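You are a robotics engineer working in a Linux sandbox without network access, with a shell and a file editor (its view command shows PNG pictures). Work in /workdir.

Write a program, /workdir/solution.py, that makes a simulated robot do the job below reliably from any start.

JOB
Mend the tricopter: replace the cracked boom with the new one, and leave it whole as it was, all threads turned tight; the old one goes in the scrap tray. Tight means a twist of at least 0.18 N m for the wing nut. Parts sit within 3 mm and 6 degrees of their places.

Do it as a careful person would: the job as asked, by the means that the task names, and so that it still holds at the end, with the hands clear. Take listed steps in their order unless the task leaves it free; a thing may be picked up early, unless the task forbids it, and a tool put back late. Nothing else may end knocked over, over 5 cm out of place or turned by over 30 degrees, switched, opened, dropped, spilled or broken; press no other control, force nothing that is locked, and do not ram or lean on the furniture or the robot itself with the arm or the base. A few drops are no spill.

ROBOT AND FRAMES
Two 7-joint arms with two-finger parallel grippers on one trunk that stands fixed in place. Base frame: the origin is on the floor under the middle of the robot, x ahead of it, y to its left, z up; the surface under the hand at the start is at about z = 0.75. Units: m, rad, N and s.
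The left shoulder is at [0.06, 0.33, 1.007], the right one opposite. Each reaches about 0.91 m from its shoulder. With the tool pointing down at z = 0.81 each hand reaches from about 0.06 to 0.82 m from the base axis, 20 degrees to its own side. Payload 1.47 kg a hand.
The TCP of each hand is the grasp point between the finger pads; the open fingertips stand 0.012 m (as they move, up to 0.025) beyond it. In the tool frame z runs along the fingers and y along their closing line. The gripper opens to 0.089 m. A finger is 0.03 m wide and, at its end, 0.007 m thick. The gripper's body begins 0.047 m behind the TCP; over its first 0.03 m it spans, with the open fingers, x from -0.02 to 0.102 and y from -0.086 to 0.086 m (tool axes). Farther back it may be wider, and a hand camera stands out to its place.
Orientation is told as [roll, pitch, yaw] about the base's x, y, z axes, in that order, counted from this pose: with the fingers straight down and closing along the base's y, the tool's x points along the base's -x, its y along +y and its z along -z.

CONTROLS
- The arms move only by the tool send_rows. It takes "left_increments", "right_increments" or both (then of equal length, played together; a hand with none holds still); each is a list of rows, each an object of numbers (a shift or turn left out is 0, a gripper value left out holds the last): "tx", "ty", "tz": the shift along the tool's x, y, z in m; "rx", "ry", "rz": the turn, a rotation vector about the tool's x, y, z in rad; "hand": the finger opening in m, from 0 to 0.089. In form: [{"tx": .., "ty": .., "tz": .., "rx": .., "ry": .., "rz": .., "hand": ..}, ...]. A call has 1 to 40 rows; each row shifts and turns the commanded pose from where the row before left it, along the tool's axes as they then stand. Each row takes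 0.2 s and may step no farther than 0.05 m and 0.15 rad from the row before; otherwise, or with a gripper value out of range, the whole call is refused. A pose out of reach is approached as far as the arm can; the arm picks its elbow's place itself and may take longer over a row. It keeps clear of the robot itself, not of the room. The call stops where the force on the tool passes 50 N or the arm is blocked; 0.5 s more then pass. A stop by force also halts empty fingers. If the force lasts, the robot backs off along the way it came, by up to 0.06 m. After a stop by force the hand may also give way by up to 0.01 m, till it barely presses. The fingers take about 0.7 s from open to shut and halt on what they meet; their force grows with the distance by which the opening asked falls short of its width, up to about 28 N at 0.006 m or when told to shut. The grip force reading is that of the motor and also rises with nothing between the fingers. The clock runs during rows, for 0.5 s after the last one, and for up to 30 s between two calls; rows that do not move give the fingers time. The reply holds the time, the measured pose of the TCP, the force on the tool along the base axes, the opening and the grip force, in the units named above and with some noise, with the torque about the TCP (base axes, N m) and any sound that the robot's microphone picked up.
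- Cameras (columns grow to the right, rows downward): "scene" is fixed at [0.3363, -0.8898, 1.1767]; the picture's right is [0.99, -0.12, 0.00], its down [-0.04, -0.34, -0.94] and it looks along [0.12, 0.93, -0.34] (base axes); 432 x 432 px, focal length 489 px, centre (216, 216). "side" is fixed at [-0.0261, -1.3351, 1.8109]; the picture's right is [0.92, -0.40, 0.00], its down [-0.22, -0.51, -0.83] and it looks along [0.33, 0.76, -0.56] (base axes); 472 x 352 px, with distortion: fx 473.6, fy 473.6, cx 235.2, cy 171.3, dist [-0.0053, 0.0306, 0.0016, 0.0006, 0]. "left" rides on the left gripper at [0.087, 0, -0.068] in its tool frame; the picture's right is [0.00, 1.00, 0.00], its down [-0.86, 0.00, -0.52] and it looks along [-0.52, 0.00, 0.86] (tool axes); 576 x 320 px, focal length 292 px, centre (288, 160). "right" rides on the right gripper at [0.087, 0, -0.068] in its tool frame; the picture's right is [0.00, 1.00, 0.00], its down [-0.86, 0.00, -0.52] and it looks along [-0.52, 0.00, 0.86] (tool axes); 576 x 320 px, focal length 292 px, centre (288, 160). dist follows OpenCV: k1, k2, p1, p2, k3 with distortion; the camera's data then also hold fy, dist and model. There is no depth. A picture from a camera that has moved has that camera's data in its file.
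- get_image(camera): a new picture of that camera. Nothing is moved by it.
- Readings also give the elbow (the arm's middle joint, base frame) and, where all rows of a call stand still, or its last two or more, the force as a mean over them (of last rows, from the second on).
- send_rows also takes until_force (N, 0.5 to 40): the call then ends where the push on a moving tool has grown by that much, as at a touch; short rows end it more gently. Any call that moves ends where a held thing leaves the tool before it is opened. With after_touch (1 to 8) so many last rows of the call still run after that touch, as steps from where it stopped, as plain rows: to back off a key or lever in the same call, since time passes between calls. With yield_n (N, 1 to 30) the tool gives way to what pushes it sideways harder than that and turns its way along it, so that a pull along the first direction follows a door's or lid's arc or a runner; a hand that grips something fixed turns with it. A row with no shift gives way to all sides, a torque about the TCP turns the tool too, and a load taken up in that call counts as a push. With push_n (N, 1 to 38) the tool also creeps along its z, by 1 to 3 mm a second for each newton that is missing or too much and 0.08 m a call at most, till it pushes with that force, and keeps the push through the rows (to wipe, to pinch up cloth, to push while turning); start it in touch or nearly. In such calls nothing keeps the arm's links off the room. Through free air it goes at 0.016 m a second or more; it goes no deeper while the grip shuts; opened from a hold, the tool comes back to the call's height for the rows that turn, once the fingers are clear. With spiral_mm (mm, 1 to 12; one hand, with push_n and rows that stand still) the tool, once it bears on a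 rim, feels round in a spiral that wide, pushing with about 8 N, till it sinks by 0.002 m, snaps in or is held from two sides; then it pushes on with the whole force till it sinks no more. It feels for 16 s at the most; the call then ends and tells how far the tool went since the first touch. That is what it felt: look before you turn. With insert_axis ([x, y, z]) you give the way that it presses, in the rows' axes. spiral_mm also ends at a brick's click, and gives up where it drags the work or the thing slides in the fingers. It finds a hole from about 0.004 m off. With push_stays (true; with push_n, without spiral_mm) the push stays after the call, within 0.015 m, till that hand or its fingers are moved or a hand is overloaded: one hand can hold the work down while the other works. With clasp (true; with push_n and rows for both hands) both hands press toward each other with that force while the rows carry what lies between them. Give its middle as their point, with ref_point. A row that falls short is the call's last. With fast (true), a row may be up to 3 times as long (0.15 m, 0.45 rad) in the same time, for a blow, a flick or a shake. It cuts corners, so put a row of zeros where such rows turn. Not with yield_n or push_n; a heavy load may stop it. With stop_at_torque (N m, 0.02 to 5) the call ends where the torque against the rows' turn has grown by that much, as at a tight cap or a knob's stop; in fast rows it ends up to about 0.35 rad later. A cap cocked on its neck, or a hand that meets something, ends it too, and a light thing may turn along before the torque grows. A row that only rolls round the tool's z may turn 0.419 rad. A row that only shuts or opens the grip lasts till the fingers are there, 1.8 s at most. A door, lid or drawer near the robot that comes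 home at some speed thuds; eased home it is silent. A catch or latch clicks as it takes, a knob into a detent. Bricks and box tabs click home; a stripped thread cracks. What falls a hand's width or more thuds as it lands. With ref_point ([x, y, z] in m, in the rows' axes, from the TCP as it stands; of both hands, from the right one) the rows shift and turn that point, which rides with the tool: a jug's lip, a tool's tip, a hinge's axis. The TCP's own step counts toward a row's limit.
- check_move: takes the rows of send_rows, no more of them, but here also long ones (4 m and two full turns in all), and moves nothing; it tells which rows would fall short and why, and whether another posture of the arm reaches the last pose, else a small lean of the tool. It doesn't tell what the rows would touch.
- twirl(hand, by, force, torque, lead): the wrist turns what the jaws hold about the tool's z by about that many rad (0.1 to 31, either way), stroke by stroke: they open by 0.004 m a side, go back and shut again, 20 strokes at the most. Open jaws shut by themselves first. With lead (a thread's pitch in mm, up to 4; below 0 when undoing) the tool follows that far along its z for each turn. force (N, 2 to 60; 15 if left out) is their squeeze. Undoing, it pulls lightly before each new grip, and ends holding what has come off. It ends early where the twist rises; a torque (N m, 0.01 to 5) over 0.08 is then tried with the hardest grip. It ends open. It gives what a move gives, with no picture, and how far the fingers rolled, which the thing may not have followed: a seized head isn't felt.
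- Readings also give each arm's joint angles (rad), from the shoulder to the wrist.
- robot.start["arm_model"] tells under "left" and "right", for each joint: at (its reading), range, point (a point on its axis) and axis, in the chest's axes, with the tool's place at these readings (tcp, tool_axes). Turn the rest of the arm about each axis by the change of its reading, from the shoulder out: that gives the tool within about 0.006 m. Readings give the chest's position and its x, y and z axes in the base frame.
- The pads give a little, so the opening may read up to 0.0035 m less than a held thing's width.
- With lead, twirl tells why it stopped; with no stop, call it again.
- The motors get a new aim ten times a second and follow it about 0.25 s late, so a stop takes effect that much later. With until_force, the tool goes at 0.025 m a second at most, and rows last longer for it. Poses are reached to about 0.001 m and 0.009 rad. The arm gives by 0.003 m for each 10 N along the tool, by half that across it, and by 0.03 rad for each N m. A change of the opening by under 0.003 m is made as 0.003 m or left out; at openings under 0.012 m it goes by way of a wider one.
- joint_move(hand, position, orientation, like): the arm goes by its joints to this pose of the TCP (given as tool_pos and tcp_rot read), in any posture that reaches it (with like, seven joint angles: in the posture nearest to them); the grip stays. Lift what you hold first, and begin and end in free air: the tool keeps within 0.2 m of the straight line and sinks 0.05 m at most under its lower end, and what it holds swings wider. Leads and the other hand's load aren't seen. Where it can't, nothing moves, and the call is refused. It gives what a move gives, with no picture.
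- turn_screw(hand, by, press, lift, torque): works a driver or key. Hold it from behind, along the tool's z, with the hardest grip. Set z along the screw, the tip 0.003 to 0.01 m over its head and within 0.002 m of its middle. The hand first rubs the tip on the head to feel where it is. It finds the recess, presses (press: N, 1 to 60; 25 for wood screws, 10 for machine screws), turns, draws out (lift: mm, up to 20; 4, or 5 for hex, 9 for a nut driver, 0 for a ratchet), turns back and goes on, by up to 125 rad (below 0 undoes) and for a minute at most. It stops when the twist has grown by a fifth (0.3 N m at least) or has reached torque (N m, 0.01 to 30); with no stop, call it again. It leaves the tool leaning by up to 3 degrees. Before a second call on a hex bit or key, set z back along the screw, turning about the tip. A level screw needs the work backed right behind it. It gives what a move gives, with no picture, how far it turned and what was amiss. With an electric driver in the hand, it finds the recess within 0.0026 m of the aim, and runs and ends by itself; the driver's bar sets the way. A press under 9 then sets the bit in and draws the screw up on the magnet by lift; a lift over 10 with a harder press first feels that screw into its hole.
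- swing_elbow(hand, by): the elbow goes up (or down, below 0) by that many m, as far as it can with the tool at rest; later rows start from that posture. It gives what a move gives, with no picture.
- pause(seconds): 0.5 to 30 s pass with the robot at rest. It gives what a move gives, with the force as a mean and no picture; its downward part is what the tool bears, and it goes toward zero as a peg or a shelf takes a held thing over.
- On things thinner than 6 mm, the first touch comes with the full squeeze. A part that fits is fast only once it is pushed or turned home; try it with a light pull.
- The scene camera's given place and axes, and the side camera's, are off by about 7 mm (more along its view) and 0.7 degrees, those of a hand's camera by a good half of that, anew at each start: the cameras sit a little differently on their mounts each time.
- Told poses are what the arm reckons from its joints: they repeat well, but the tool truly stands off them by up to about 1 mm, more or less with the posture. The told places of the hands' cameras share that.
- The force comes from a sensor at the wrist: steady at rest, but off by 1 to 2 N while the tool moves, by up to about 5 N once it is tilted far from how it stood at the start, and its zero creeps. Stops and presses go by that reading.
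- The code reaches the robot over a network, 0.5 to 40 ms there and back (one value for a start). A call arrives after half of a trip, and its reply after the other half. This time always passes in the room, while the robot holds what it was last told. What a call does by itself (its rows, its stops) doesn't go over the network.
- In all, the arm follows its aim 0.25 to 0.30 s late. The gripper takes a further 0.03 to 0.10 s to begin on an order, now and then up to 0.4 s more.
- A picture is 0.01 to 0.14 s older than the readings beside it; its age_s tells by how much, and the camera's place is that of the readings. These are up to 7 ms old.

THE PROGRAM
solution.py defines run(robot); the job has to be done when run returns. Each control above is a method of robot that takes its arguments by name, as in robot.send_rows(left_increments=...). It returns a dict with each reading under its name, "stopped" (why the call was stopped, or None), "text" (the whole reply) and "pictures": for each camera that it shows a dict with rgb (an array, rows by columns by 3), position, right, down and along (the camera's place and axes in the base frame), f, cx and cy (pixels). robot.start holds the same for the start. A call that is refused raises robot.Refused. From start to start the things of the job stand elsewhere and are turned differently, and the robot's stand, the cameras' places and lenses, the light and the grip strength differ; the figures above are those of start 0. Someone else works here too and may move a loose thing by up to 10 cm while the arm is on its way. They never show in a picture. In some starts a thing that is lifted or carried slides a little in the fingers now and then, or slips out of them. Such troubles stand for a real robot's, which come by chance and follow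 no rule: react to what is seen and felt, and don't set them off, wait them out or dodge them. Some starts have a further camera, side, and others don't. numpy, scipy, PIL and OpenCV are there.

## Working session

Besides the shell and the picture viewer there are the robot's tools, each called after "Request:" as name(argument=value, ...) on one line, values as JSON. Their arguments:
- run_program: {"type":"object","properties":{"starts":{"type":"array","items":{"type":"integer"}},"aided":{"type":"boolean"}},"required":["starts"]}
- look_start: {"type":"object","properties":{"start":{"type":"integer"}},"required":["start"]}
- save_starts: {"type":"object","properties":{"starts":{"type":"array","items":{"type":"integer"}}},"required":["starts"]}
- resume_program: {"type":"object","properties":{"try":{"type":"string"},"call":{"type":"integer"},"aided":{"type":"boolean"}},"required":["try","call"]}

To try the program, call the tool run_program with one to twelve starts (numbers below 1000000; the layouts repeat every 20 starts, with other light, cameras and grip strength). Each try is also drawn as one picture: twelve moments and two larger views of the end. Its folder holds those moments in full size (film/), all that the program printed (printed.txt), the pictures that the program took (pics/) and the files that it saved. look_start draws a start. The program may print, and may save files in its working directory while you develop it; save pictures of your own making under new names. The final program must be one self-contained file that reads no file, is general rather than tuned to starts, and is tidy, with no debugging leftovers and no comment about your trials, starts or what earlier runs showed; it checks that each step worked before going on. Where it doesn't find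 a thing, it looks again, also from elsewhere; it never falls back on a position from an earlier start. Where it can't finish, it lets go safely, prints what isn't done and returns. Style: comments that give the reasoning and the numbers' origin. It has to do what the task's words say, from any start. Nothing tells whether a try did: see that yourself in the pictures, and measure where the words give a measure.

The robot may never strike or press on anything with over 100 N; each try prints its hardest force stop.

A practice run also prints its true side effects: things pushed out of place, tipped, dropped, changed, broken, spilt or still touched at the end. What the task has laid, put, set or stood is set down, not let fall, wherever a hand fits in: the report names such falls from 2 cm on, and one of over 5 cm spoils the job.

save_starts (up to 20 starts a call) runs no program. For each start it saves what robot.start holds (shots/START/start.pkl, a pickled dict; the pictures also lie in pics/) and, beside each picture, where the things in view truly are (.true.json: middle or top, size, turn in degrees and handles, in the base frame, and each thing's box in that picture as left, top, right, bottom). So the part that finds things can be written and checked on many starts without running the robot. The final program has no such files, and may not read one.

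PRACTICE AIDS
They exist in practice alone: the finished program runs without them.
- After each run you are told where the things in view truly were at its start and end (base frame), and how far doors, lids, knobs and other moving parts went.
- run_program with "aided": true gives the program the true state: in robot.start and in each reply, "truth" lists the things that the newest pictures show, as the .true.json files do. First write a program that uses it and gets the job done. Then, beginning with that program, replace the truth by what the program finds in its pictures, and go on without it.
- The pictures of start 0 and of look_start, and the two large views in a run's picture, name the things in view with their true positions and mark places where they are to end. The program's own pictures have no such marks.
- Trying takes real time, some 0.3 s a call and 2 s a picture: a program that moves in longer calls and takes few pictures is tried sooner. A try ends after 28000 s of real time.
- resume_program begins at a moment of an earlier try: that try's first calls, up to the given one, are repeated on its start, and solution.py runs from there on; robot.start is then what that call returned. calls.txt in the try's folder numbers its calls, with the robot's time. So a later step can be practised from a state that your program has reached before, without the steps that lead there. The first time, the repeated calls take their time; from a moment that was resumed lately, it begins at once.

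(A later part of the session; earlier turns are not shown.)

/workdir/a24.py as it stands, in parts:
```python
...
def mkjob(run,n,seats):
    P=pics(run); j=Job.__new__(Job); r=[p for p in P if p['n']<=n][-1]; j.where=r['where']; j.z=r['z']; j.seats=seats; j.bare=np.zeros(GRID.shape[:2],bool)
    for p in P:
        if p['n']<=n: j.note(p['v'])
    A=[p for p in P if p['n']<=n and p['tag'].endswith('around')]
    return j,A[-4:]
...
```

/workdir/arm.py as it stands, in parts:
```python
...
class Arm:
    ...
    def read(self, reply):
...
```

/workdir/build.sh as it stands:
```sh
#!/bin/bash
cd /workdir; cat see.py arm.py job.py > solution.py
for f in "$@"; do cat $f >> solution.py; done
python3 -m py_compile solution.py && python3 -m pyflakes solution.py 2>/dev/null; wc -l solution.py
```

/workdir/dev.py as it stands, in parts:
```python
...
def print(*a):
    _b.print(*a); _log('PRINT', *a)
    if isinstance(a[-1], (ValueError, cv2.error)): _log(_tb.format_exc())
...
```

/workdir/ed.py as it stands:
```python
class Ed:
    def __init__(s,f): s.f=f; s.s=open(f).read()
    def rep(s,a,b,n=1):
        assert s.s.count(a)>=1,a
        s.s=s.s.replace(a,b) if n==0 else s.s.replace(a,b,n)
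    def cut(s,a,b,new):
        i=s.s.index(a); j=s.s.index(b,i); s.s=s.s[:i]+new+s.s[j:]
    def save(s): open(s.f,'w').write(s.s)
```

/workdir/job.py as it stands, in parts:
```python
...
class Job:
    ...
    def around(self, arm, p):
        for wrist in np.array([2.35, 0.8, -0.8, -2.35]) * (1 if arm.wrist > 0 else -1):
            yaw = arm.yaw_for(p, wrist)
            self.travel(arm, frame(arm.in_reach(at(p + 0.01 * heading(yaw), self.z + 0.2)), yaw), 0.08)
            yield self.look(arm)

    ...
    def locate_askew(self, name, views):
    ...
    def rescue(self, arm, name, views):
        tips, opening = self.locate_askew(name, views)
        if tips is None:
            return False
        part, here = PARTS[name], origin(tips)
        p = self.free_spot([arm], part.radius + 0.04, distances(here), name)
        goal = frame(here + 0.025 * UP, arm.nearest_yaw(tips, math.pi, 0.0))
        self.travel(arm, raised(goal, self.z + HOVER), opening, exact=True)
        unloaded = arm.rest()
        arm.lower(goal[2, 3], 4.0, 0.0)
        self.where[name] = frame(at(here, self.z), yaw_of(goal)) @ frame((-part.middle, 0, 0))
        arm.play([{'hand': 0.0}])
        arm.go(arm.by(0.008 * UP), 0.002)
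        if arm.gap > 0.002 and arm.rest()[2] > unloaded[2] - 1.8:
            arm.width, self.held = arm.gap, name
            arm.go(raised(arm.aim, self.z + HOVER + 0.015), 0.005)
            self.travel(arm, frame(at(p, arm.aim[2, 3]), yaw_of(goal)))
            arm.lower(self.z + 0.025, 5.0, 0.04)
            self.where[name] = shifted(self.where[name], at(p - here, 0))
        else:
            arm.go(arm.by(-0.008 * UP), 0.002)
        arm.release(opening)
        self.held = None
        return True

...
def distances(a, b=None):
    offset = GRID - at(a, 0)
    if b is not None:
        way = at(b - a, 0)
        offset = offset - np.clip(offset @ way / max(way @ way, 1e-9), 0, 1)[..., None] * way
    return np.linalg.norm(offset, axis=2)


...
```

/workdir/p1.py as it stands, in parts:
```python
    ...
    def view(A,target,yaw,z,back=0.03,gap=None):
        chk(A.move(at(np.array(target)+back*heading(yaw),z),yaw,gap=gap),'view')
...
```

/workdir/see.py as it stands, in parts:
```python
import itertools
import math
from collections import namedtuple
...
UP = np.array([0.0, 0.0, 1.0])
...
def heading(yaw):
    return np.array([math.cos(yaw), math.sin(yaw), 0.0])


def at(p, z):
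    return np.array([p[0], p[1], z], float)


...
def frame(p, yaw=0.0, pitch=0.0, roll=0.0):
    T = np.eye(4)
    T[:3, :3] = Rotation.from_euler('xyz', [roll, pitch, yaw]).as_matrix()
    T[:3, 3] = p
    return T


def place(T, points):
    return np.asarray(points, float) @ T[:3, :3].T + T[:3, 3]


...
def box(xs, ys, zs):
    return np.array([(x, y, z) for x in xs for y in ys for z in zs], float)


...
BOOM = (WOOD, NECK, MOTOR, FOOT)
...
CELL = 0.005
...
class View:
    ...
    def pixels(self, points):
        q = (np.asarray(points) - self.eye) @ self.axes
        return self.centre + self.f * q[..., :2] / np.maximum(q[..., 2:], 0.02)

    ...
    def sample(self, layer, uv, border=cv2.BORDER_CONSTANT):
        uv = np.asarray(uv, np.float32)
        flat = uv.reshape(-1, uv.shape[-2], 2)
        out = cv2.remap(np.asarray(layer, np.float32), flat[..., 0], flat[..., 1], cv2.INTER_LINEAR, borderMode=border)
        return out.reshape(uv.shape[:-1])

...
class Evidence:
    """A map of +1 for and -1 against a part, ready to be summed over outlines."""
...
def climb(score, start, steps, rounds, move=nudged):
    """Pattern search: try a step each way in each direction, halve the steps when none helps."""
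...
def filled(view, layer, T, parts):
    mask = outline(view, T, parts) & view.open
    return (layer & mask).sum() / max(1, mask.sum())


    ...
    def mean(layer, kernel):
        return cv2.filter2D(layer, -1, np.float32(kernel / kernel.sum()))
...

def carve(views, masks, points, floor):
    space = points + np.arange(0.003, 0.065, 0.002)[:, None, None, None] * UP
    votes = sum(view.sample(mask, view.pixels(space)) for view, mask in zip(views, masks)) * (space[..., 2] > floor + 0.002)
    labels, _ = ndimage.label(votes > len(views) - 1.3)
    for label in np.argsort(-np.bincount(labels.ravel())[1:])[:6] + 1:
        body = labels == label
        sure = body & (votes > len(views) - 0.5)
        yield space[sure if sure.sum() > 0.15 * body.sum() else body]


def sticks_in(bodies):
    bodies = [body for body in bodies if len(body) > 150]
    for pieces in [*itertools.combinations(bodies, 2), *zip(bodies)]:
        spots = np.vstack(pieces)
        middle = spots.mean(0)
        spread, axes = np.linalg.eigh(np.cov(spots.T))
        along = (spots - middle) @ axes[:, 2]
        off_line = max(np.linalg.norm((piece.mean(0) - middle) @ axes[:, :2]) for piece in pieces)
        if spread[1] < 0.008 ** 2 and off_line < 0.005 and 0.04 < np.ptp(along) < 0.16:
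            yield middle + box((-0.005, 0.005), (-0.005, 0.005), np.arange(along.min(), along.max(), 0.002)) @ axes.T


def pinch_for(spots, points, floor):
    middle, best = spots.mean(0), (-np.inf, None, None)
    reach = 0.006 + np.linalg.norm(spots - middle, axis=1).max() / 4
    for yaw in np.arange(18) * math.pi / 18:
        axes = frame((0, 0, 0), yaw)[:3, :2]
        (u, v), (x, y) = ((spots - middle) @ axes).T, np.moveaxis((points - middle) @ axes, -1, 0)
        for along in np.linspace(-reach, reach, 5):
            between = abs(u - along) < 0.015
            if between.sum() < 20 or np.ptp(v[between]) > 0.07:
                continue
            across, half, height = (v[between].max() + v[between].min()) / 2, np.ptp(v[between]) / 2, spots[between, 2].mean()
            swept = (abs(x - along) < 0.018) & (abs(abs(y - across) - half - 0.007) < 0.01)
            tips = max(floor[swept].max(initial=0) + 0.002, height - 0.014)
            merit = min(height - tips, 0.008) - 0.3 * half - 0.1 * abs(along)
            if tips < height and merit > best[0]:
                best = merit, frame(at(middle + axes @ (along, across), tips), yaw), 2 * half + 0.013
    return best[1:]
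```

View /workdir/v/m.png

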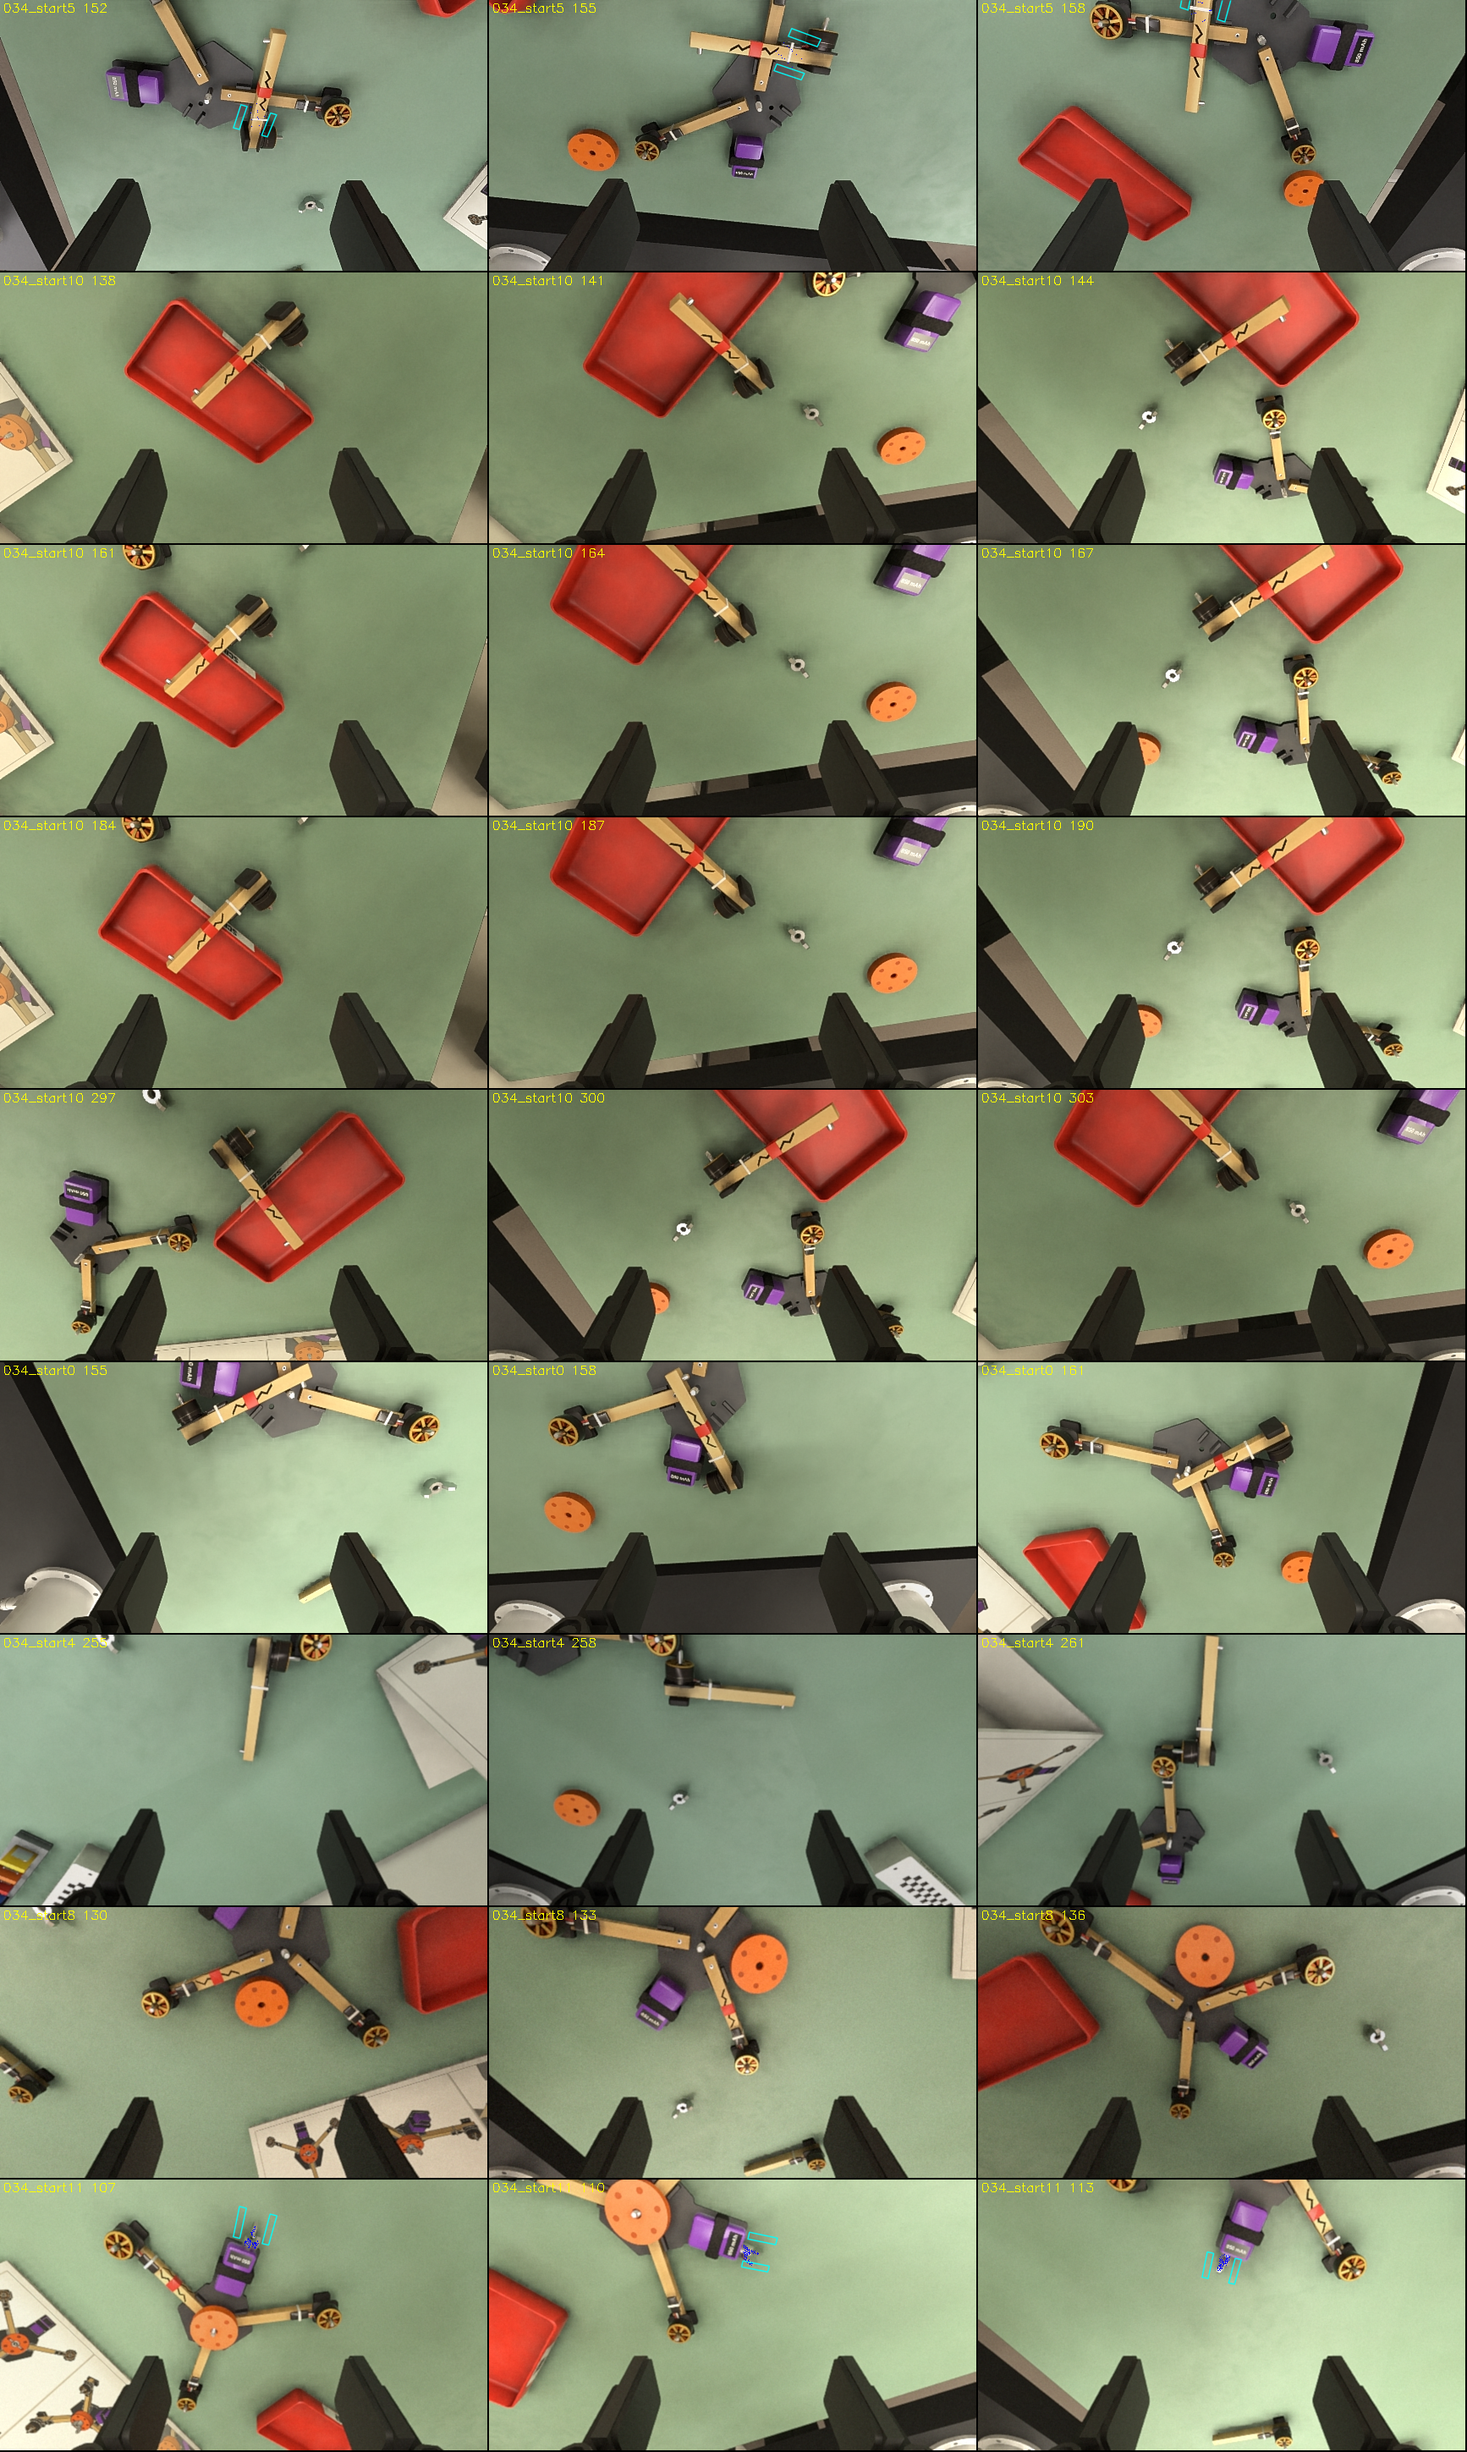

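```bash
cd /workdir && cat > x3.py <<'EOF'
from ed import Ed
e=Ed('see.py')
e.rep("import itertools\n","")
e.cut("def carve(","def pinch_for(",'''def carve(views, masks, points, floor):
    space = points + np.arange(0.003, 0.065, 0.002)[:, None, None, None] * UP
    votes = sum(view.sample(1.0 * mask - 0.75 * (view.open & ~mask), view.pixels(space)) for view, mask in zip(views, masks))
    labels, _ = ndimage.label((votes > 1.9) & (space[..., 2] > floor + 0.002))
    for label in np.argsort(-np.bincount(labels.ravel())[1:])[:6] + 1:
        body = labels == label
        sure = body & (votes > 2.9)
        yield space[sure if sure.sum() > 0.15 * body.sum() else body]


def sticks_through(bodies, views, masks):
    whole = box((-0.067, 0.067), (-0.006, 0.006), (-0.006, 0.006))
    evidence = [Evidence(view, 1.2 * mask - 0.2 * view.open - 0.8 * view.table) for view, mask in zip(views, masks)]
    for spots in (body for body in bodies if len(body) > 100):
        axis = np.linalg.eigh(np.cov(spots[:, :2].T))[1][:, 1]
        _, T = climb(lambda T: sum(weigh(place(T, whole)) for weigh in evidence),
                     frame(spots.mean(0), math.atan2(axis[1], axis[0])), (0.02, 0.004, 0.004, 0.1, 0.15), 4,
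                     lambda T, x: T @ frame(x[:3], *x[3:]))
        if np.median([filled(view, mask, T, [whole]) for view, mask in zip(views, masks)]) > 0.5:
            yield place(T, box(np.arange(-0.05, 0.051, 0.002), (-0.006, 0.006), (-0.004, 0.004)))


''')
e.save()
e=Ed('job.py')
e.rep("sticks_in(bodies)","sticks_through(bodies, views, masks)")
e.rep("at(p + 0.01 * heading(yaw), self.z + 0.2)","at(p - 0.02 * heading(yaw), self.z + 0.21)")
e.save()
EOF
python3 x3.py; python3 a24.py "[('034_start5',161,'old boom',{1,2}),('034_start10',147,'old boom',{1,2}),('034_start10',170,'old boom',{1,2}),('034_start10',193,'old boom',{1,2}),('034_start10',306,'old boom',{1,2}),('034_start0',161,'old boom',{1,2}),('034_start4',264,'new boom',{1,2}),('034_start8',139,'clamp disc',{0,1,2}),('034_start11',116,'wing nut',{0,1,2})]"
```

```text
034_start5 [152, 155, 158, 161] old boom (array([ 0.5145, -0.031 ,  0.7703]), 90, np.float64(0.026), array([ 0.5145, -0.031 ,  0.7781])) [([0.527, -0.034, 0.775], -92.0)] 0.5
034_start10 [138, 141, 144, 147] old boom (array([0.5998, 0.0238, 0.7816]), 30, np.float64(0.027), array([0.5998, 0.0238, 0.7889])) [([0.595, 0.034, 0.785], -153.0)] 0.4
034_start10 [161, 164, 167, 170] old boom (array([0.6052, 0.0275, 0.7816]), 30, np.float64(0.027), array([0.5968, 0.0234, 0.7876])) [([0.593, 0.033, 0.784], -152.0)] 0.4
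034_start10 [184, 187, 190, 193] old boom (array([0.603 , 0.03  , 0.7816]), 30, np.float64(0.026), array([0.5949, 0.0254, 0.7878])) [([0.591, 0.036, 0.784], -150.0)] 0.3
034_start10 [297, 300, 303, 306] old boom (array([0.6029, 0.03  , 0.7816]), 30, np.float64(0.025), array([0.5948, 0.0255, 0.7881])) [([0.591, 0.036, 0.784], -150.0)] 0.3
034_start0 [155, 158, 161] old boom (array([ 0.3725, -0.0609,  0.7649]), 80, np.float64(0.064), array([ 0.3964, -0.0462,  0.772 ])) [([0.39, -0.037, 0.77], -159.0)] 0.3
034_start4 [255, 258, 261, 264] new boom (array([ 0.6499, -0.3357,  0.7521]), 130, np.float64(0.026), array([ 0.6499, -0.3357,  0.7654])) [([0.659, -0.328, 0.765], 128.0)] 0.4
034_start8 [130, 133, 136, 139] clamp disc None [([0.623, -0.11, 0.76], -120.0)] 0.3
034_start11 [107, 110, 113, 116] wing nut (array([ 0.6091, -0.1663,  0.7575]), 30, np.float64(0.024), array([ 0.6198, -0.1612,  0.7705])) [([0.618, -0.162, 0.767], 76.0)] 0.3
```

```bash
cd /workdir && cat > a25.py <<'EOF'
import sys
sys.argv=['x',"[]"]
src=open('a24.py').read().split('ims=[]')[0]
exec(src)
j,A=mkjob('034_start8',139,{0,1,2}); name='clamp disc'
j.where[name]=A[0]['where'][name]
_c=carve
def carve(views,masks,points,floor):
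    for s in _c(views,masks,points,floor):
        m=s.mean(0); print(len(s),m,np.linalg.norm(s-m,axis=1).max(), j.bare[abs(distances(m) - 0.09) < CELL].mean(), np.ptp(s,axis=0), s[:,2].min(), s[:,2].max())
        yield s
print(j.locate_askew(name,[p['v'] for p in A]))
EOF
python3 a25.py; python3 a24.py "[('034_start5',161,'old boom',{1,2}),('034_start0',161,'old boom',{1,2}),('034_start10',147,'old boom',{1,2})]"
```

```text
45520 [ 0.6232 -0.1091  0.7741] 0.04189714298559522 0.8070175438596491 [0.057 0.057 0.06 ] 0.7530413601349979 0.813041360134998
(None, None)
034_start5 [152, 155, 158, 161] old boom (array([ 0.5145, -0.031 ,  0.7703]), 90, np.float64(0.026), array([ 0.5145, -0.031 ,  0.7781])) [([0.527, -0.034, 0.775], -92.0)] 0.4
034_start0 [155, 158, 161] old boom (array([ 0.3725, -0.0609,  0.7649]), 80, np.float64(0.064), array([ 0.3964, -0.0462,  0.772 ])) [([0.39, -0.037, 0.77], -159.0)] 0.3
034_start10 [138, 141, 144, 147] old boom (array([0.5998, 0.0238, 0.7816]), 30, np.float64(0.027), array([0.5998, 0.0238, 0.7889])) [([0.595, 0.034, 0.785], -153.0)] 0.4
```

View /workdir/v/m.png

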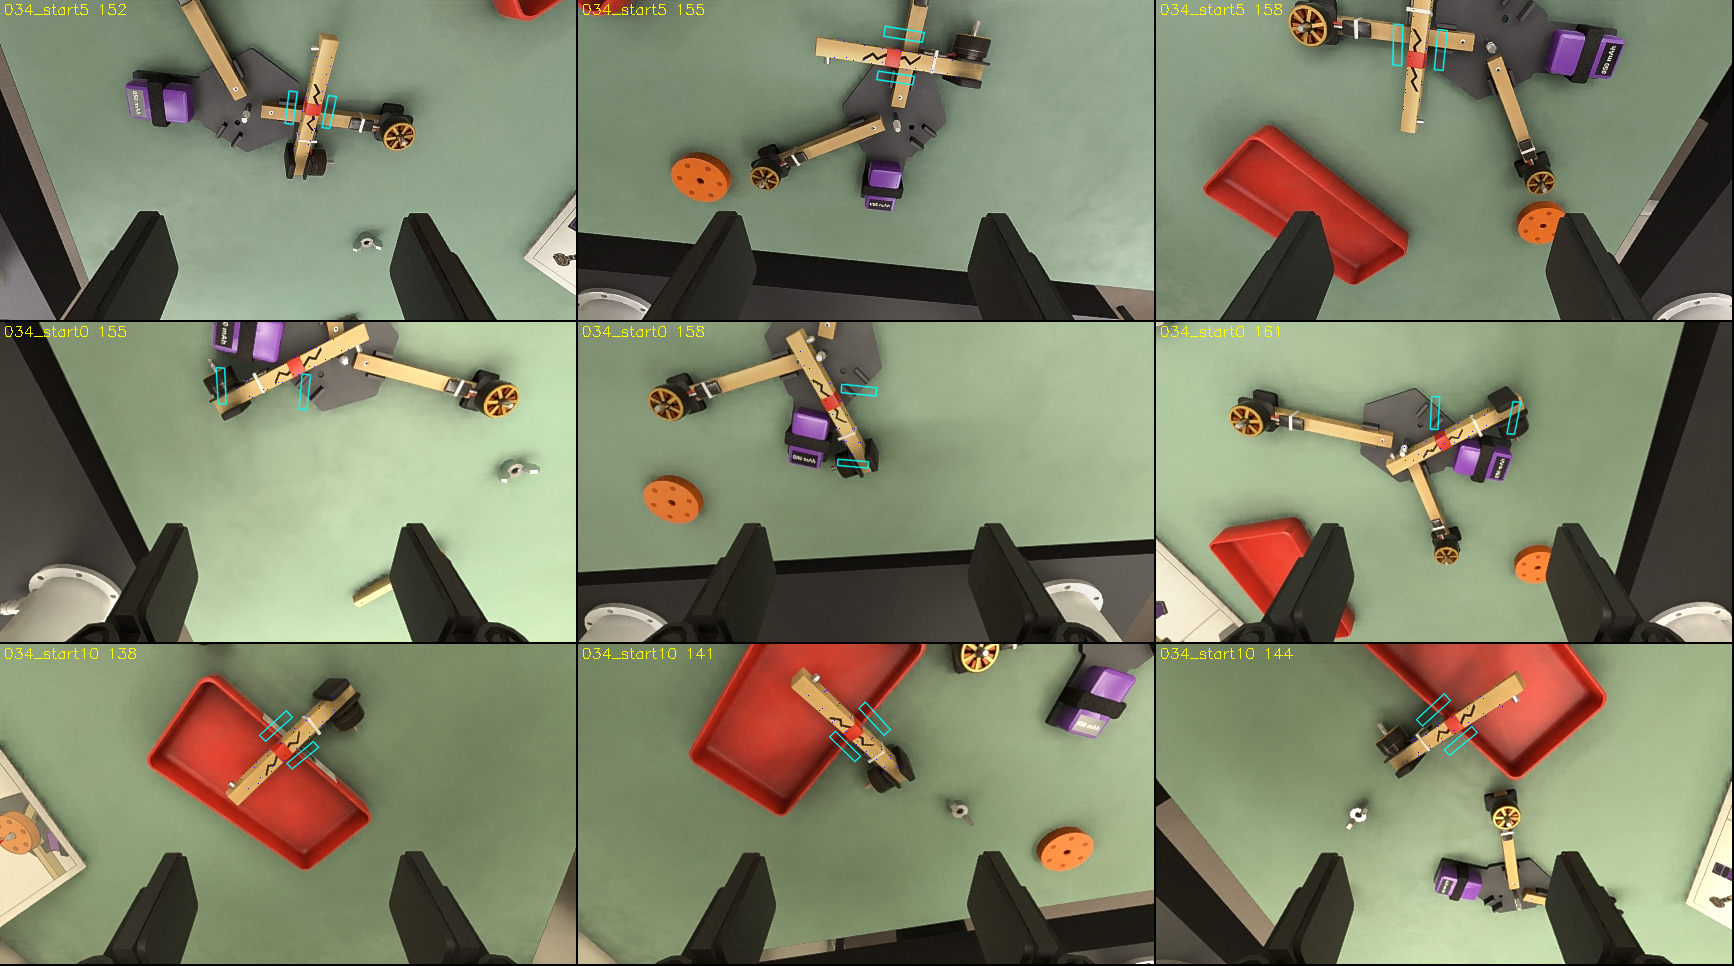

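```bash
cd /workdir && cat > x3.py <<'EOF'
from ed import Ed
e=Ed('see.py')
e.rep('''        body = labels == label
        sure''','''        body = labels == label
        body[abs(np.arange(len(body)) - body.sum((1, 2)).argmax()) > 6] = False
        sure''')
e.rep("def pinch_for(spots, points, floor):","def pinch_for(spots, widest, points, floor):")
e.rep("np.linspace(-reach, reach, 5)","np.linspace(-reach, reach, 9)")
e.rep("reach = 0.006 + np.linalg.norm(spots - middle, axis=1).max() / 4","reach = 0.003 + 0.4 * np.linalg.norm(spots - middle, axis=1).max()")
e.rep("np.ptp(v[between]) > 0.07","np.ptp(v[between]) > widest")
e.rep("np.arange(-0.05, 0.051, 0.002), (-0.006, 0.006), (-0.004, 0.004)","np.arange(-0.05, 0.051, 0.002), (-0.006, 0.006), (0.0, 0.004)")
e.save()
e=Ed('job.py')
e.rep("pinch_for(spots, points, floor)","pinch_for(spots, min(0.07, 0.025 if part.pieces is BOOM else 1), points, floor)")
e.rep("min(0.07, 0.025 if part.pieces is BOOM else 1)","0.023 if part.pieces is BOOM else 0.07")
e.save()
EOF
python3 x3.py; python3 a24.py "[('034_start5',161,'old boom',{1,2}),('034_start10',147,'old boom',{1,2}),('034_start10',170,'old boom',{1,2}),('034_start0',161,'old boom',{1,2}),('034_start0',168,'old boom',{1,2}),('034_start4',264,'new boom',{1,2}),('034_start8',139,'clamp disc',{0,1,2}),('034_start11',116,'wing nut',{0,1,2})]"
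```

```text
034_start5 [152, 155, 158, 161] old boom (array([ 0.515 , -0.0362,  0.7703]), 90, np.float64(0.026), array([ 0.515 , -0.0362,  0.7814])) [([0.527, -0.034, 0.775], -92.0)] 0.5
034_start10 [138, 141, 144, 147] old boom (array([0.5983, 0.0233, 0.7816]), 30, np.float64(0.027), array([0.5983, 0.0233, 0.7906])) [([0.595, 0.034, 0.785], -153.0)] 0.4
034_start10 [161, 164, 167, 170] old boom (array([0.5963, 0.0235, 0.7816]), 30, np.float64(0.027), array([0.5963, 0.0235, 0.7916])) [([0.593, 0.033, 0.784], -152.0)] 0.4
034_start0 [155, 158, 161] old boom (array([ 0.4208, -0.0382,  0.7699]), 0, np.float64(0.035), array([ 0.3976, -0.0463,  0.7744])) [([0.39, -0.037, 0.77], -159.0)] 0.2
034_start0 [155, 158, 161, 168] old boom None [([0.39, -0.037, 0.77], -159.0)] 0.4
034_start4 [255, 258, 261, 264] new boom (array([ 0.6546, -0.3417,  0.7529]), 130, np.float64(0.026), array([ 0.6546, -0.3417,  0.7669])) [([0.659, -0.328, 0.765], 128.0)] 0.4
034_start8 [130, 133, 136, 139] clamp disc (array([ 0.6317, -0.113 ,  0.752 ]), 150, np.float64(0.07), array([ 0.6251, -0.1093,  0.7632])) [([0.623, -0.11, 0.76], -120.0)] 0.4
034_start11 [107, 110, 113, 116] wing nut (array([ 0.6141, -0.1656,  0.7527]), 40, np.float64(0.025), array([ 0.6205, -0.1616,  0.7665])) [([0.618, -0.162, 0.767], 76.0)] 0.4
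```

```bash
cd /workdir && sed -i 's/part.radius + 0.04, distances(here), name)/part.radius + 0.03, distances(here), name)/' job.py && ./build.sh dev.py inj.py
```

```text
1831 solution.py
```

Request:
run_program(starts=[0,4,5,6,10,11,12,13,14,16,17,18], aided=true)

```text
start 0: the program ran to its end; ended at 489 s after 358 calls; force stops 0; side effects: none; picture: runs/036_start0/film.png
truly, at the start (base frame, m): tricopter hub middle [0.412, -0.032, 0.769], turned -110.0 degrees; boom middle [0.51, -0.319, 0.774], turned 38.0 degrees; boom middle [0.515, -0.068, 0.774], turned -20.0 degrees; boom middle [0.425, 0.036, 0.774], turned 100.0 degrees; clamp disc middle [0.44, -0.042, 0.774], turned -110.0 degrees; wing nut middle [0.44, -0.042, 0.791], turned -110.0 degrees; cracked boom middle [0.379, -0.093, 0.774], turned -140.0 degrees; tri scrap top [0.623, 0.141, 0.754], turned 94.0 degrees; scrap tray middle [0.623, 0.141, 0.765], turned 94.0 degrees; leaflet middle [0.85, 0.128, 0.883], turned -81.0 degrees
truly, at the end (base frame, m): tricopter hub middle [0.411, -0.03, 0.769], turned -109.0 degrees; boom middle [0.51, -0.319, 0.774], turned 38.0 degrees; boom middle [0.514, -0.066, 0.774], turned -20.0 degrees; boom middle [0.424, 0.038, 0.774], turned 101.0 degrees; clamp disc middle [0.626, -0.194, 0.756], turned -137.0 degrees; wing nut middle [0.496, -0.102, 0.758], turned 100.0 degrees; cracked boom middle [0.443, -0.082, 0.77], turned -119.0 degrees; tri scrap top [0.623, 0.141, 0.754], turned 94.0 degrees; receiver card middle [0.552, -0.585, 0.775], turned 180.0 degrees; receiver card middle [0.552, -0.623, 0.775], turned 180.0 degrees; receiver card middle [0.552, -0.661, 0.775], turned 180.0 degrees; card holder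 middle [0.552, -0.665, 0.757], turned -90.0 degrees; timer cover middle [0.649, -0.645, 0.769], turned -87.0 degrees
Trying again: it slipped out of the fingers
Trying again: it slipped out of the fingers
Trying again: it slipped out of the fingers (injected)
Trying again: the old boom could not be gripped
Trying again: the old boom could not be gripped
Not done: lay the cracked boom in the scrap tray; fit the new boom; put the clamp disc back; screw the wing nut on; turn the clamp disc as it was; tighten the wing nut; check the tricopter

start 4: the program ran to its end; ended at 592 s after 384 calls; force stops 0; side effects: none; picture: runs/036_start4/film.png
truly, at the start (base frame, m): tricopter hub middle [0.543, -0.132, 0.769], turned -144.0 degrees; boom middle [0.673, -0.412, 0.774], turned 113.0 degrees; boom middle [0.608, -0.22, 0.774], turned -54.0 degrees; boom middle [0.593, -0.083, 0.774], turned 66.0 degrees; clamp disc middle [0.561, -0.156, 0.774], turned -144.0 degrees; wing nut middle [0.561, -0.156, 0.791], turned -144.0 degrees; cracked boom middle [0.482, -0.164, 0.774], turned -174.0 degrees; tri scrap top [0.525, 0.119, 0.754], turned -92.0 degrees; scrap tray middle [0.525, 0.119, 0.765], turned -92.0 degrees
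truly, at the end (base frame, m): tricopter hub middle [0.543, -0.133, 0.769], turned -142.0 degrees; boom middle [0.482, -0.167, 0.774], turned -172.0 degrees; boom middle [0.609, -0.22, 0.774], turned -53.0 degrees; boom middle [0.592, -0.083, 0.774], turned 67.0 degrees; clamp disc middle [0.561, -0.156, 0.774], turned -143.0 degrees; wing nut middle [0.561, -0.156, 0.791], turned -100.0 degrees; cracked boom middle [0.525, 0.119, 0.778], turned -93.0 degrees; tri scrap top [0.525, 0.119, 0.754], turned -92.0 degrees; receiver card middle [0.552, -0.735, 0.775], turned 180.0 degrees
Trying again: it slipped out of the fingers (injected)
The tricopter is mended.

start 5: the program ran to its end; ended at 552 s after 375 calls; force stops 0; side effects: none; picture: runs/036_start5/film.png
truly, at the start (base frame, m): tricopter hub middle [0.428, -0.039, 0.769], turned -90.0 degrees; boom middle [0.591, -0.405, 0.774], turned -139.0 degrees; boom middle [0.537, -0.039, 0.774], turned 0.0 degrees; boom middle [0.417, 0.03, 0.774], turned 120.0 degrees; clamp disc middle [0.457, -0.039, 0.774], turned -90.0 degrees; wing nut middle [0.457, -0.039, 0.791], turned -90.0 degrees; cracked boom middle [0.417, -0.108, 0.774], turned -120.0 degrees; tri scrap top [0.617, 0.16, 0.754], turned 137.0 degrees; scrap tray middle [0.617, 0.16, 0.765], turned 137.0 degrees
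truly, at the end (base frame, m): tricopter hub middle [0.433, -0.041, 0.769], turned -89.0 degrees; boom middle [0.424, -0.11, 0.774], turned -118.0 degrees; boom middle [0.542, -0.039, 0.774], turned 0.0 degrees; boom middle [0.42, 0.027, 0.774], turned 122.0 degrees; clamp disc middle [0.462, -0.04, 0.774], turned -89.0 degrees; wing nut middle [0.462, -0.04, 0.791], turned -88.0 degrees; cracked boom middle [0.618, 0.156, 0.778], turned 138.0 degrees; tri scrap top [0.617, 0.16, 0.754], turned 137.0 degrees; receiver card middle [0.602, -0.635, 0.775], turned 180.0 degrees; receiver card middle [0.602, -0.673, 0.775], turned 180.0 degrees; receiver card middle [0.602, -0.711, 0.775], turned 180.0 degrees
Trying again: it slipped out of the fingers (injected)
The tricopter is mended.

start 6: the program ran to its end; ended at 507 s after 338 calls; force stops 0; side effects: none; picture: runs/036_start6/film.png
truly, at the start (base frame, m): tricopter hub middle [0.563, -0.224, 0.769], turned -142.0 degrees; boom middle [0.695, -0.467, 0.774], turned 128.0 degrees; boom middle [0.629, -0.31, 0.774], turned -52.0 degrees; boom middle [0.611, -0.174, 0.774], turned 68.0 degrees; clamp disc middle [0.58, -0.247, 0.774], turned -142.0 degrees; wing nut middle [0.58, -0.247, 0.791], turned -142.0 degrees; cracked boom middle [0.502, -0.258, 0.774], turned -172.0 degrees; tri scrap top [0.485, 0.076, 0.754], turned -126.0 degrees; scrap tray middle [0.485, 0.076, 0.765], turned -126.0 degrees; receiver card middle [0.602, -0.735, 0.775], turned 180.0 degrees; receiver card middle [0.602, -0.773, 0.775], turned 180.0 degrees; leaflet middle [0.903, -0.104, 0.883], turned -96.0 degrees; receiver card middle [0.602, -0.811, 0.775], turned 180.0 degrees
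truly, at the end (base frame, m): tricopter hub middle [0.562, -0.227, 0.769], turned -142.0 degrees; boom middle [0.502, -0.262, 0.774], turned -170.0 degrees; boom middle [0.63, -0.312, 0.774], turned -51.0 degrees; boom middle [0.61, -0.176, 0.774], turned 68.0 degrees; clamp disc middle [0.58, -0.25, 0.774], turned -141.0 degrees; wing nut middle [0.58, -0.25, 0.791], turned -108.0 degrees; cracked boom middle [0.484, 0.076, 0.778], turned -126.0 degrees; tri scrap top [0.485, 0.076, 0.754], turned -126.0 degrees
Trying again: it slipped out of the fingers (injected)
The tricopter is mended.

start 10: the program ran to its end; ended at 601 s after 403 calls; force stops 0; side effects: none; picture: runs/036_start10/film.png
truly, at the start (base frame, m): tricopter hub middle [0.617, -0.194, 0.769], turned -119.0 degrees; boom middle [0.597, -0.444, 0.774], turned 134.0 degrees; boom middle [0.713, -0.246, 0.774], turned -29.0 degrees; boom middle [0.641, -0.129, 0.774], turned 91.0 degrees; clamp disc middle [0.643, -0.208, 0.774], turned -119.0 degrees; wing nut middle [0.643, -0.208, 0.791], turned -119.0 degrees; cracked boom middle [0.575, -0.249, 0.774], turned -149.0 degrees; tri scrap top [0.632, 0.067, 0.754], turned -54.0 degrees; scrap tray middle [0.632, 0.067, 0.765], turned -54.0 degrees
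truly, at the end (base frame, m): tricopter hub middle [0.617, -0.195, 0.769], turned -117.0 degrees; boom middle [0.577, -0.252, 0.774], turned -146.0 degrees; boom middle [0.713, -0.245, 0.774], turned -28.0 degrees; boom middle [0.64, -0.129, 0.774], turned 92.0 degrees; clamp disc middle [0.643, -0.208, 0.774], turned -117.0 degrees; wing nut middle [0.643, -0.208, 0.791], turned 66.0 degrees; cracked boom middle [0.634, 0.072, 0.778], turned 126.0 degrees; tri scrap top [0.634, 0.068, 0.754], turned -54.0 degrees
Trying again: it slipped out of the fingers (injected)
Trying again: it slipped out of the fingers
Trying again: the fingers closed on 24 mm instead of 35
Trying again: the fingers closed on 24 mm instead of 35
The tricopter is mended.

start 11: the program ran to its end; ended at 359 s after 244 calls; force stops 0; side effects: none; picture: runs/036_start11/film.png
truly, at the start (base frame, m): tricopter hub middle [0.684, -0.109, 0.769], turned -48.0 degrees; boom middle [0.521, -0.454, 0.774], turned -11.0 degrees; boom middle [0.765, -0.036, 0.774], turned 42.0 degrees; boom middle [0.63, -0.064, 0.774], turned 162.0 degrees; clamp disc middle [0.705, -0.089, 0.774], turned -48.0 degrees; wing nut middle [0.705, -0.089, 0.791], turned -48.0 degrees; cracked boom middle [0.722, -0.167, 0.774], turned -78.0 degrees; tri scrap top [0.666, 0.182, 0.754], turned -68.0 degrees; scrap tray middle [0.666, 0.182, 0.765], turned -68.0 degrees
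truly, at the end (base frame, m): tricopter hub middle [0.74, -0.065, 0.769], turned 135.0 degrees; boom middle [0.521, -0.454, 0.774], turned -11.0 degrees; boom middle [0.664, -0.142, 0.774], turned -135.0 degrees; boom middle [0.797, -0.107, 0.774], turned -15.0 degrees; clamp disc middle [0.525, -0.245, 0.756], turned 101.0 degrees; wing nut middle [0.609, -0.117, 0.757], turned -152.0 degrees; cracked boom middle [0.697, -0.01, 0.774], turned 107.0 degrees; tri scrap top [0.666, 0.182, 0.754], turned -68.0 degrees
Trying again: it slipped out of the fingers
Trying again: it slipped out of the fingers (injected)
Trying again: the fingers closed on 0 mm instead of 12
Trying again: the right hand cannot reach there
Trying again: the right hand cannot reach there
Trying again: the right hand cannot reach there
Not done: lay the cracked boom in the scrap tray; fit the new boom; put the clamp disc back; screw the wing nut on; turn the clamp disc as it was; tighten the wing nut; check the tricopter

start 12: the program ran to its end; ended at 584 s after 395 calls; force stops 0; side effects: none; picture: runs/036_start12/film.png
truly, at the start (base frame, m): tricopter hub middle [0.578, -0.093, 0.769], turned -28.0 degrees; boom middle [0.379, -0.285, 0.774], turned -21.0 degrees; boom middle [0.629, 0.003, 0.774], turned 62.0 degrees; boom middle [0.512, -0.07, 0.774], turned -178.0 degrees; clamp disc middle [0.592, -0.067, 0.774], turned -28.0 degrees; wing nut middle [0.592, -0.067, 0.791], turned -28.0 degrees; cracked boom middle [0.634, -0.134, 0.774], turned -58.0 degrees; tri scrap top [0.453, 0.18, 0.754], turned -95.0 degrees; scrap tray middle [0.453, 0.18, 0.765], turned -95.0 degrees
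truly, at the end (base frame, m): tricopter hub middle [0.58, -0.091, 0.769], turned -28.0 degrees; boom middle [0.638, -0.131, 0.774], turned -56.0 degrees; boom middle [0.63, 0.006, 0.774], turned 63.0 degrees; boom middle [0.514, -0.069, 0.774], turned -177.0 degrees; clamp disc middle [0.593, -0.065, 0.774], turned -26.0 degrees; wing nut middle [0.594, -0.065, 0.791], turned 86.0 degrees; cracked boom middle [0.453, 0.18, 0.778], turned -94.0 degrees; tri scrap top [0.453, 0.18, 0.754], turned -95.0 degrees; receiver card middle [0.552, -0.685, 0.775], turned 180.0 degrees; receiver card middle [0.552, -0.723, 0.775], turned 180.0 degrees; receiver card middle [0.552, -0.761, 0.775], turned 180.0 degrees
Trying again: it slipped out of the fingers (injected)
The tricopter is mended.

start 13: the program ran to its end; ended at 585 s after 397 calls; force stops 0; side effects: none; picture: runs/036_start13/film.png
truly, at the start (base frame, m): tricopter hub middle [0.399, -0.08, 0.769], turned -110.0 degrees; boom middle [0.664, -0.027, 0.774], turned 157.0 degrees; boom middle [0.501, -0.118, 0.774], turned -20.0 degrees; boom middle [0.413, -0.012, 0.774], turned 100.0 degrees; clamp disc middle [0.427, -0.091, 0.774], turned -110.0 degrees; wing nut middle [0.427, -0.091, 0.791], turned -110.0 degrees; cracked boom middle [0.366, -0.141, 0.774], turned -140.0 degrees; tri scrap top [0.637, 0.197, 0.754], turned -66.0 degrees; scrap tray middle [0.637, 0.197, 0.765], turned -66.0 degrees
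truly, at the end (base frame, m): tricopter hub middle [0.396, -0.077, 0.769], turned -110.0 degrees; boom middle [0.362, -0.139, 0.774], turned -139.0 degrees; boom middle [0.497, -0.115, 0.774], turned -20.0 degrees; boom middle [0.411, -0.009, 0.774], turned 98.0 degrees; clamp disc middle [0.423, -0.087, 0.774], turned -110.0 degrees; wing nut middle [0.423, -0.087, 0.791], turned -90.0 degrees; cracked boom middle [0.635, 0.195, 0.778], turned 115.0 degrees; tri scrap top [0.637, 0.197, 0.754], turned -66.0 degrees; receiver card middle [0.552, -0.585, 0.775], turned 180.0 degrees; receiver card middle [0.552, -0.623, 0.775], turned 180.0 degrees; receiver card middle [0.552, -0.661, 0.775], turned 180.0 degrees; card holder middle [0.552, -0.665, 0.757], turned -90.0 degrees; timer cover middle [0.649, -0.645, 0.769], turned -87.0 degrees
Trying again: it slipped out of the fingers
Trying again: it slipped out of the fingers
Trying again: it slipped out of the fingers (injected)
The tricopter is mended.

start 14: the program ran to its end; ended at 698 s after 466 calls; force stops 0; side effects: none; picture: runs/036_start14/film.png
truly, at the start (base frame, m): tricopter hub middle [0.577, -0.171, 0.769], turned -122.0 degrees; boom middle [0.601, -0.395, 0.774], turned -14.0 degrees; boom middle [0.669, -0.229, 0.774], turned -32.0 degrees; boom middle [0.604, -0.107, 0.774], turned 88.0 degrees; clamp disc middle [0.601, -0.187, 0.774], turned -122.0 degrees; wing nut middle [0.601, -0.187, 0.791], turned -122.0 degrees; cracked boom middle [0.531, -0.224, 0.774], turned -152.0 degrees; tri scrap top [0.638, 0.18, 0.754], turned -77.0 degrees; scrap tray middle [0.638, 0.18, 0.765], turned -77.0 degrees
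truly, at the end (base frame, m): tricopter hub middle [0.581, -0.173, 0.769], turned -121.0 degrees; boom middle [0.601, -0.395, 0.774], turned -14.0 degrees; boom middle [0.673, -0.231, 0.774], turned -32.0 degrees; boom middle [0.606, -0.109, 0.774], turned 91.0 degrees; clamp disc middle [0.445, -0.455, 0.756], turned -167.0 degrees; wing nut middle [0.446, -0.341, 0.761], turned 179.0 degrees; cracked boom middle [0.535, -0.166, 0.763], turned 170.0 degrees; tri scrap top [0.638, 0.18, 0.754], turned -77.0 degrees
Trying again: it slipped out of the fingers (injected)
Trying again: the old boom could not be gripped
Trying again: the old boom could not be gripped
Trying again: the old boom could not be gripped
Not done: lay the cracked boom in the scrap tray; fit the new boom; put the clamp disc back; screw the wing nut on; turn the clamp disc as it was; tighten the wing nut; check the tricopter

start 16: the program ran to its end; ended at 569 s after 390 calls; force stops 0; side effects: none; picture: runs/036_start16/film.png
truly, at the start (base frame, m): tricopter hub middle [0.539, -0.01, 0.769], turned -120.0 degrees; boom middle [0.399, -0.321, 0.774], turned -20.0 degrees; boom middle [0.633, -0.064, 0.774], turned -30.0 degrees; boom middle [0.564, 0.055, 0.774], turned 90.0 degrees; clamp disc middle [0.564, -0.024, 0.774], turned -120.0 degrees; wing nut middle [0.564, -0.024, 0.791], turned -120.0 degrees; cracked boom middle [0.496, -0.064, 0.774], turned -150.0 degrees; tri scrap top [0.56, 0.266, 0.754], turned -98.0 degrees; scrap tray middle [0.56, 0.266, 0.765], turned -98.0 degrees
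truly, at the end (base frame, m): tricopter hub middle [0.543, -0.009, 0.769], turned -120.0 degrees; boom middle [0.501, -0.065, 0.774], turned -148.0 degrees; boom middle [0.638, -0.063, 0.774], turned -30.0 degrees; boom middle [0.568, 0.056, 0.774], turned 91.0 degrees; clamp disc middle [0.569, -0.023, 0.774], turned -117.0 degrees; wing nut middle [0.569, -0.023, 0.791], turned -88.0 degrees; cracked boom middle [0.559, 0.266, 0.778], turned 83.0 degrees; tri scrap top [0.56, 0.266, 0.754], turned -98.0 degrees; receiver card middle [0.602, -0.635, 0.775], turned 180.0 degrees; receiver card middle [0.602, -0.673, 0.775], turned 180.0 degrees; receiver card middle [0.602, -0.711, 0.775], turned 180.0 degrees
Trying again: it slipped out of the fingers (injected)
The tricopter is mended.

start 17: the program ran to its end; ended at 631 s after 411 calls; force stops 0; side effects: none; picture: runs/036_start17/film.png
truly, at the start (base frame, m): tricopter hub middle [0.481, -0.093, 0.769], turned -65.0 degrees; boom middle [0.662, -0.209, 0.774], turned 45.0 degrees; boom middle [0.58, -0.047, 0.774], turned 25.0 degrees; boom middle [0.443, -0.035, 0.774], turned 145.0 degrees; clamp disc middle [0.508, -0.081, 0.774], turned -65.0 degrees; wing nut middle [0.508, -0.081, 0.791], turned -65.0 degrees; cracked boom middle [0.501, -0.16, 0.774], turned -95.0 degrees; tri scrap top [0.581, 0.153, 0.754], turned -33.0 degrees; scrap tray middle [0.581, 0.153, 0.765], turned -33.0 degrees
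truly, at the end (base frame, m): tricopter hub middle [0.482, -0.087, 0.769], turned -65.0 degrees; boom middle [0.503, -0.154, 0.774], turned -93.0 degrees; boom middle [0.58, -0.042, 0.774], turned 24.0 degrees; boom middle [0.442, -0.031, 0.774], turned 147.0 degrees; clamp disc middle [0.507, -0.075, 0.774], turned -66.0 degrees; wing nut middle [0.508, -0.075, 0.791], turned 90.0 degrees; cracked boom middle [0.58, 0.155, 0.765], turned 146.0 degrees; tri scrap top [0.581, 0.154, 0.754], turned -33.0 degrees; receiver card middle [0.552, -0.585, 0.775], turned 180.0 degrees; receiver card middle [0.552, -0.623, 0.775], turned 180.0 degrees; receiver card middle [0.552, -0.661, 0.775], turned 180.0 degrees; card holder middle [0.552, -0.665, 0.757], turned -90.0 degrees; timer cover middle [0.649, -0.645, 0.769], turned -87.0 degrees
Trying again: it slipped out of the fingers (injected)
The tricopter is mended.

start 18: the program ran to its end; ended at 578 s after 389 calls; force stops 0; side effects: none; picture: runs/036_start18/film.png
truly, at the start (base frame, m): tricopter hub middle [0.587, 0.078, 0.769], turned -168.0 degrees; boom middle [0.541, -0.334, 0.774], turned -152.0 degrees; boom middle [0.61, -0.029, 0.774], turned -78.0 degrees; boom middle [0.653, 0.102, 0.774], turned 42.0 degrees; clamp disc middle [0.593, 0.049, 0.774], turned -168.0 degrees; wing nut middle [0.593, 0.049, 0.791], turned -168.0 degrees; cracked boom middle [0.518, 0.074, 0.774], turned 162.0 degrees; tri scrap top [0.612, 0.318, 0.754], turned -72.0 degrees; scrap tray middle [0.612, 0.318, 0.765], turned -72.0 degrees
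truly, at the end (base frame, m): tricopter hub middle [0.587, 0.077, 0.769], turned -168.0 degrees; boom middle [0.517, 0.072, 0.774], turned 163.0 degrees; boom middle [0.609, -0.03, 0.774], turned -77.0 degrees; boom middle [0.651, 0.101, 0.774], turned 43.0 degrees; clamp disc middle [0.592, 0.047, 0.774], turned -166.0 degrees; wing nut middle [0.592, 0.048, 0.791], turned -81.0 degrees; cracked boom middle [0.613, 0.319, 0.778], turned 108.0 degrees; tri scrap top [0.612, 0.318, 0.754], turned -72.0 degrees; receiver card middle [0.552, -0.585, 0.775], turned 180.0 degrees; receiver card middle [0.552, -0.623, 0.775], turned 180.0 degrees; receiver card middle [0.552, -0.661, 0.775], turned 180.0 degrees; card holder middle [0.552, -0.665, 0.757], turned -90.0 degrees; timer cover middle [0.649, -0.645, 0.769], turned -87.0 degrees
Trying again: it slipped out of the fingers (injected)
The tricopter is mended.
```

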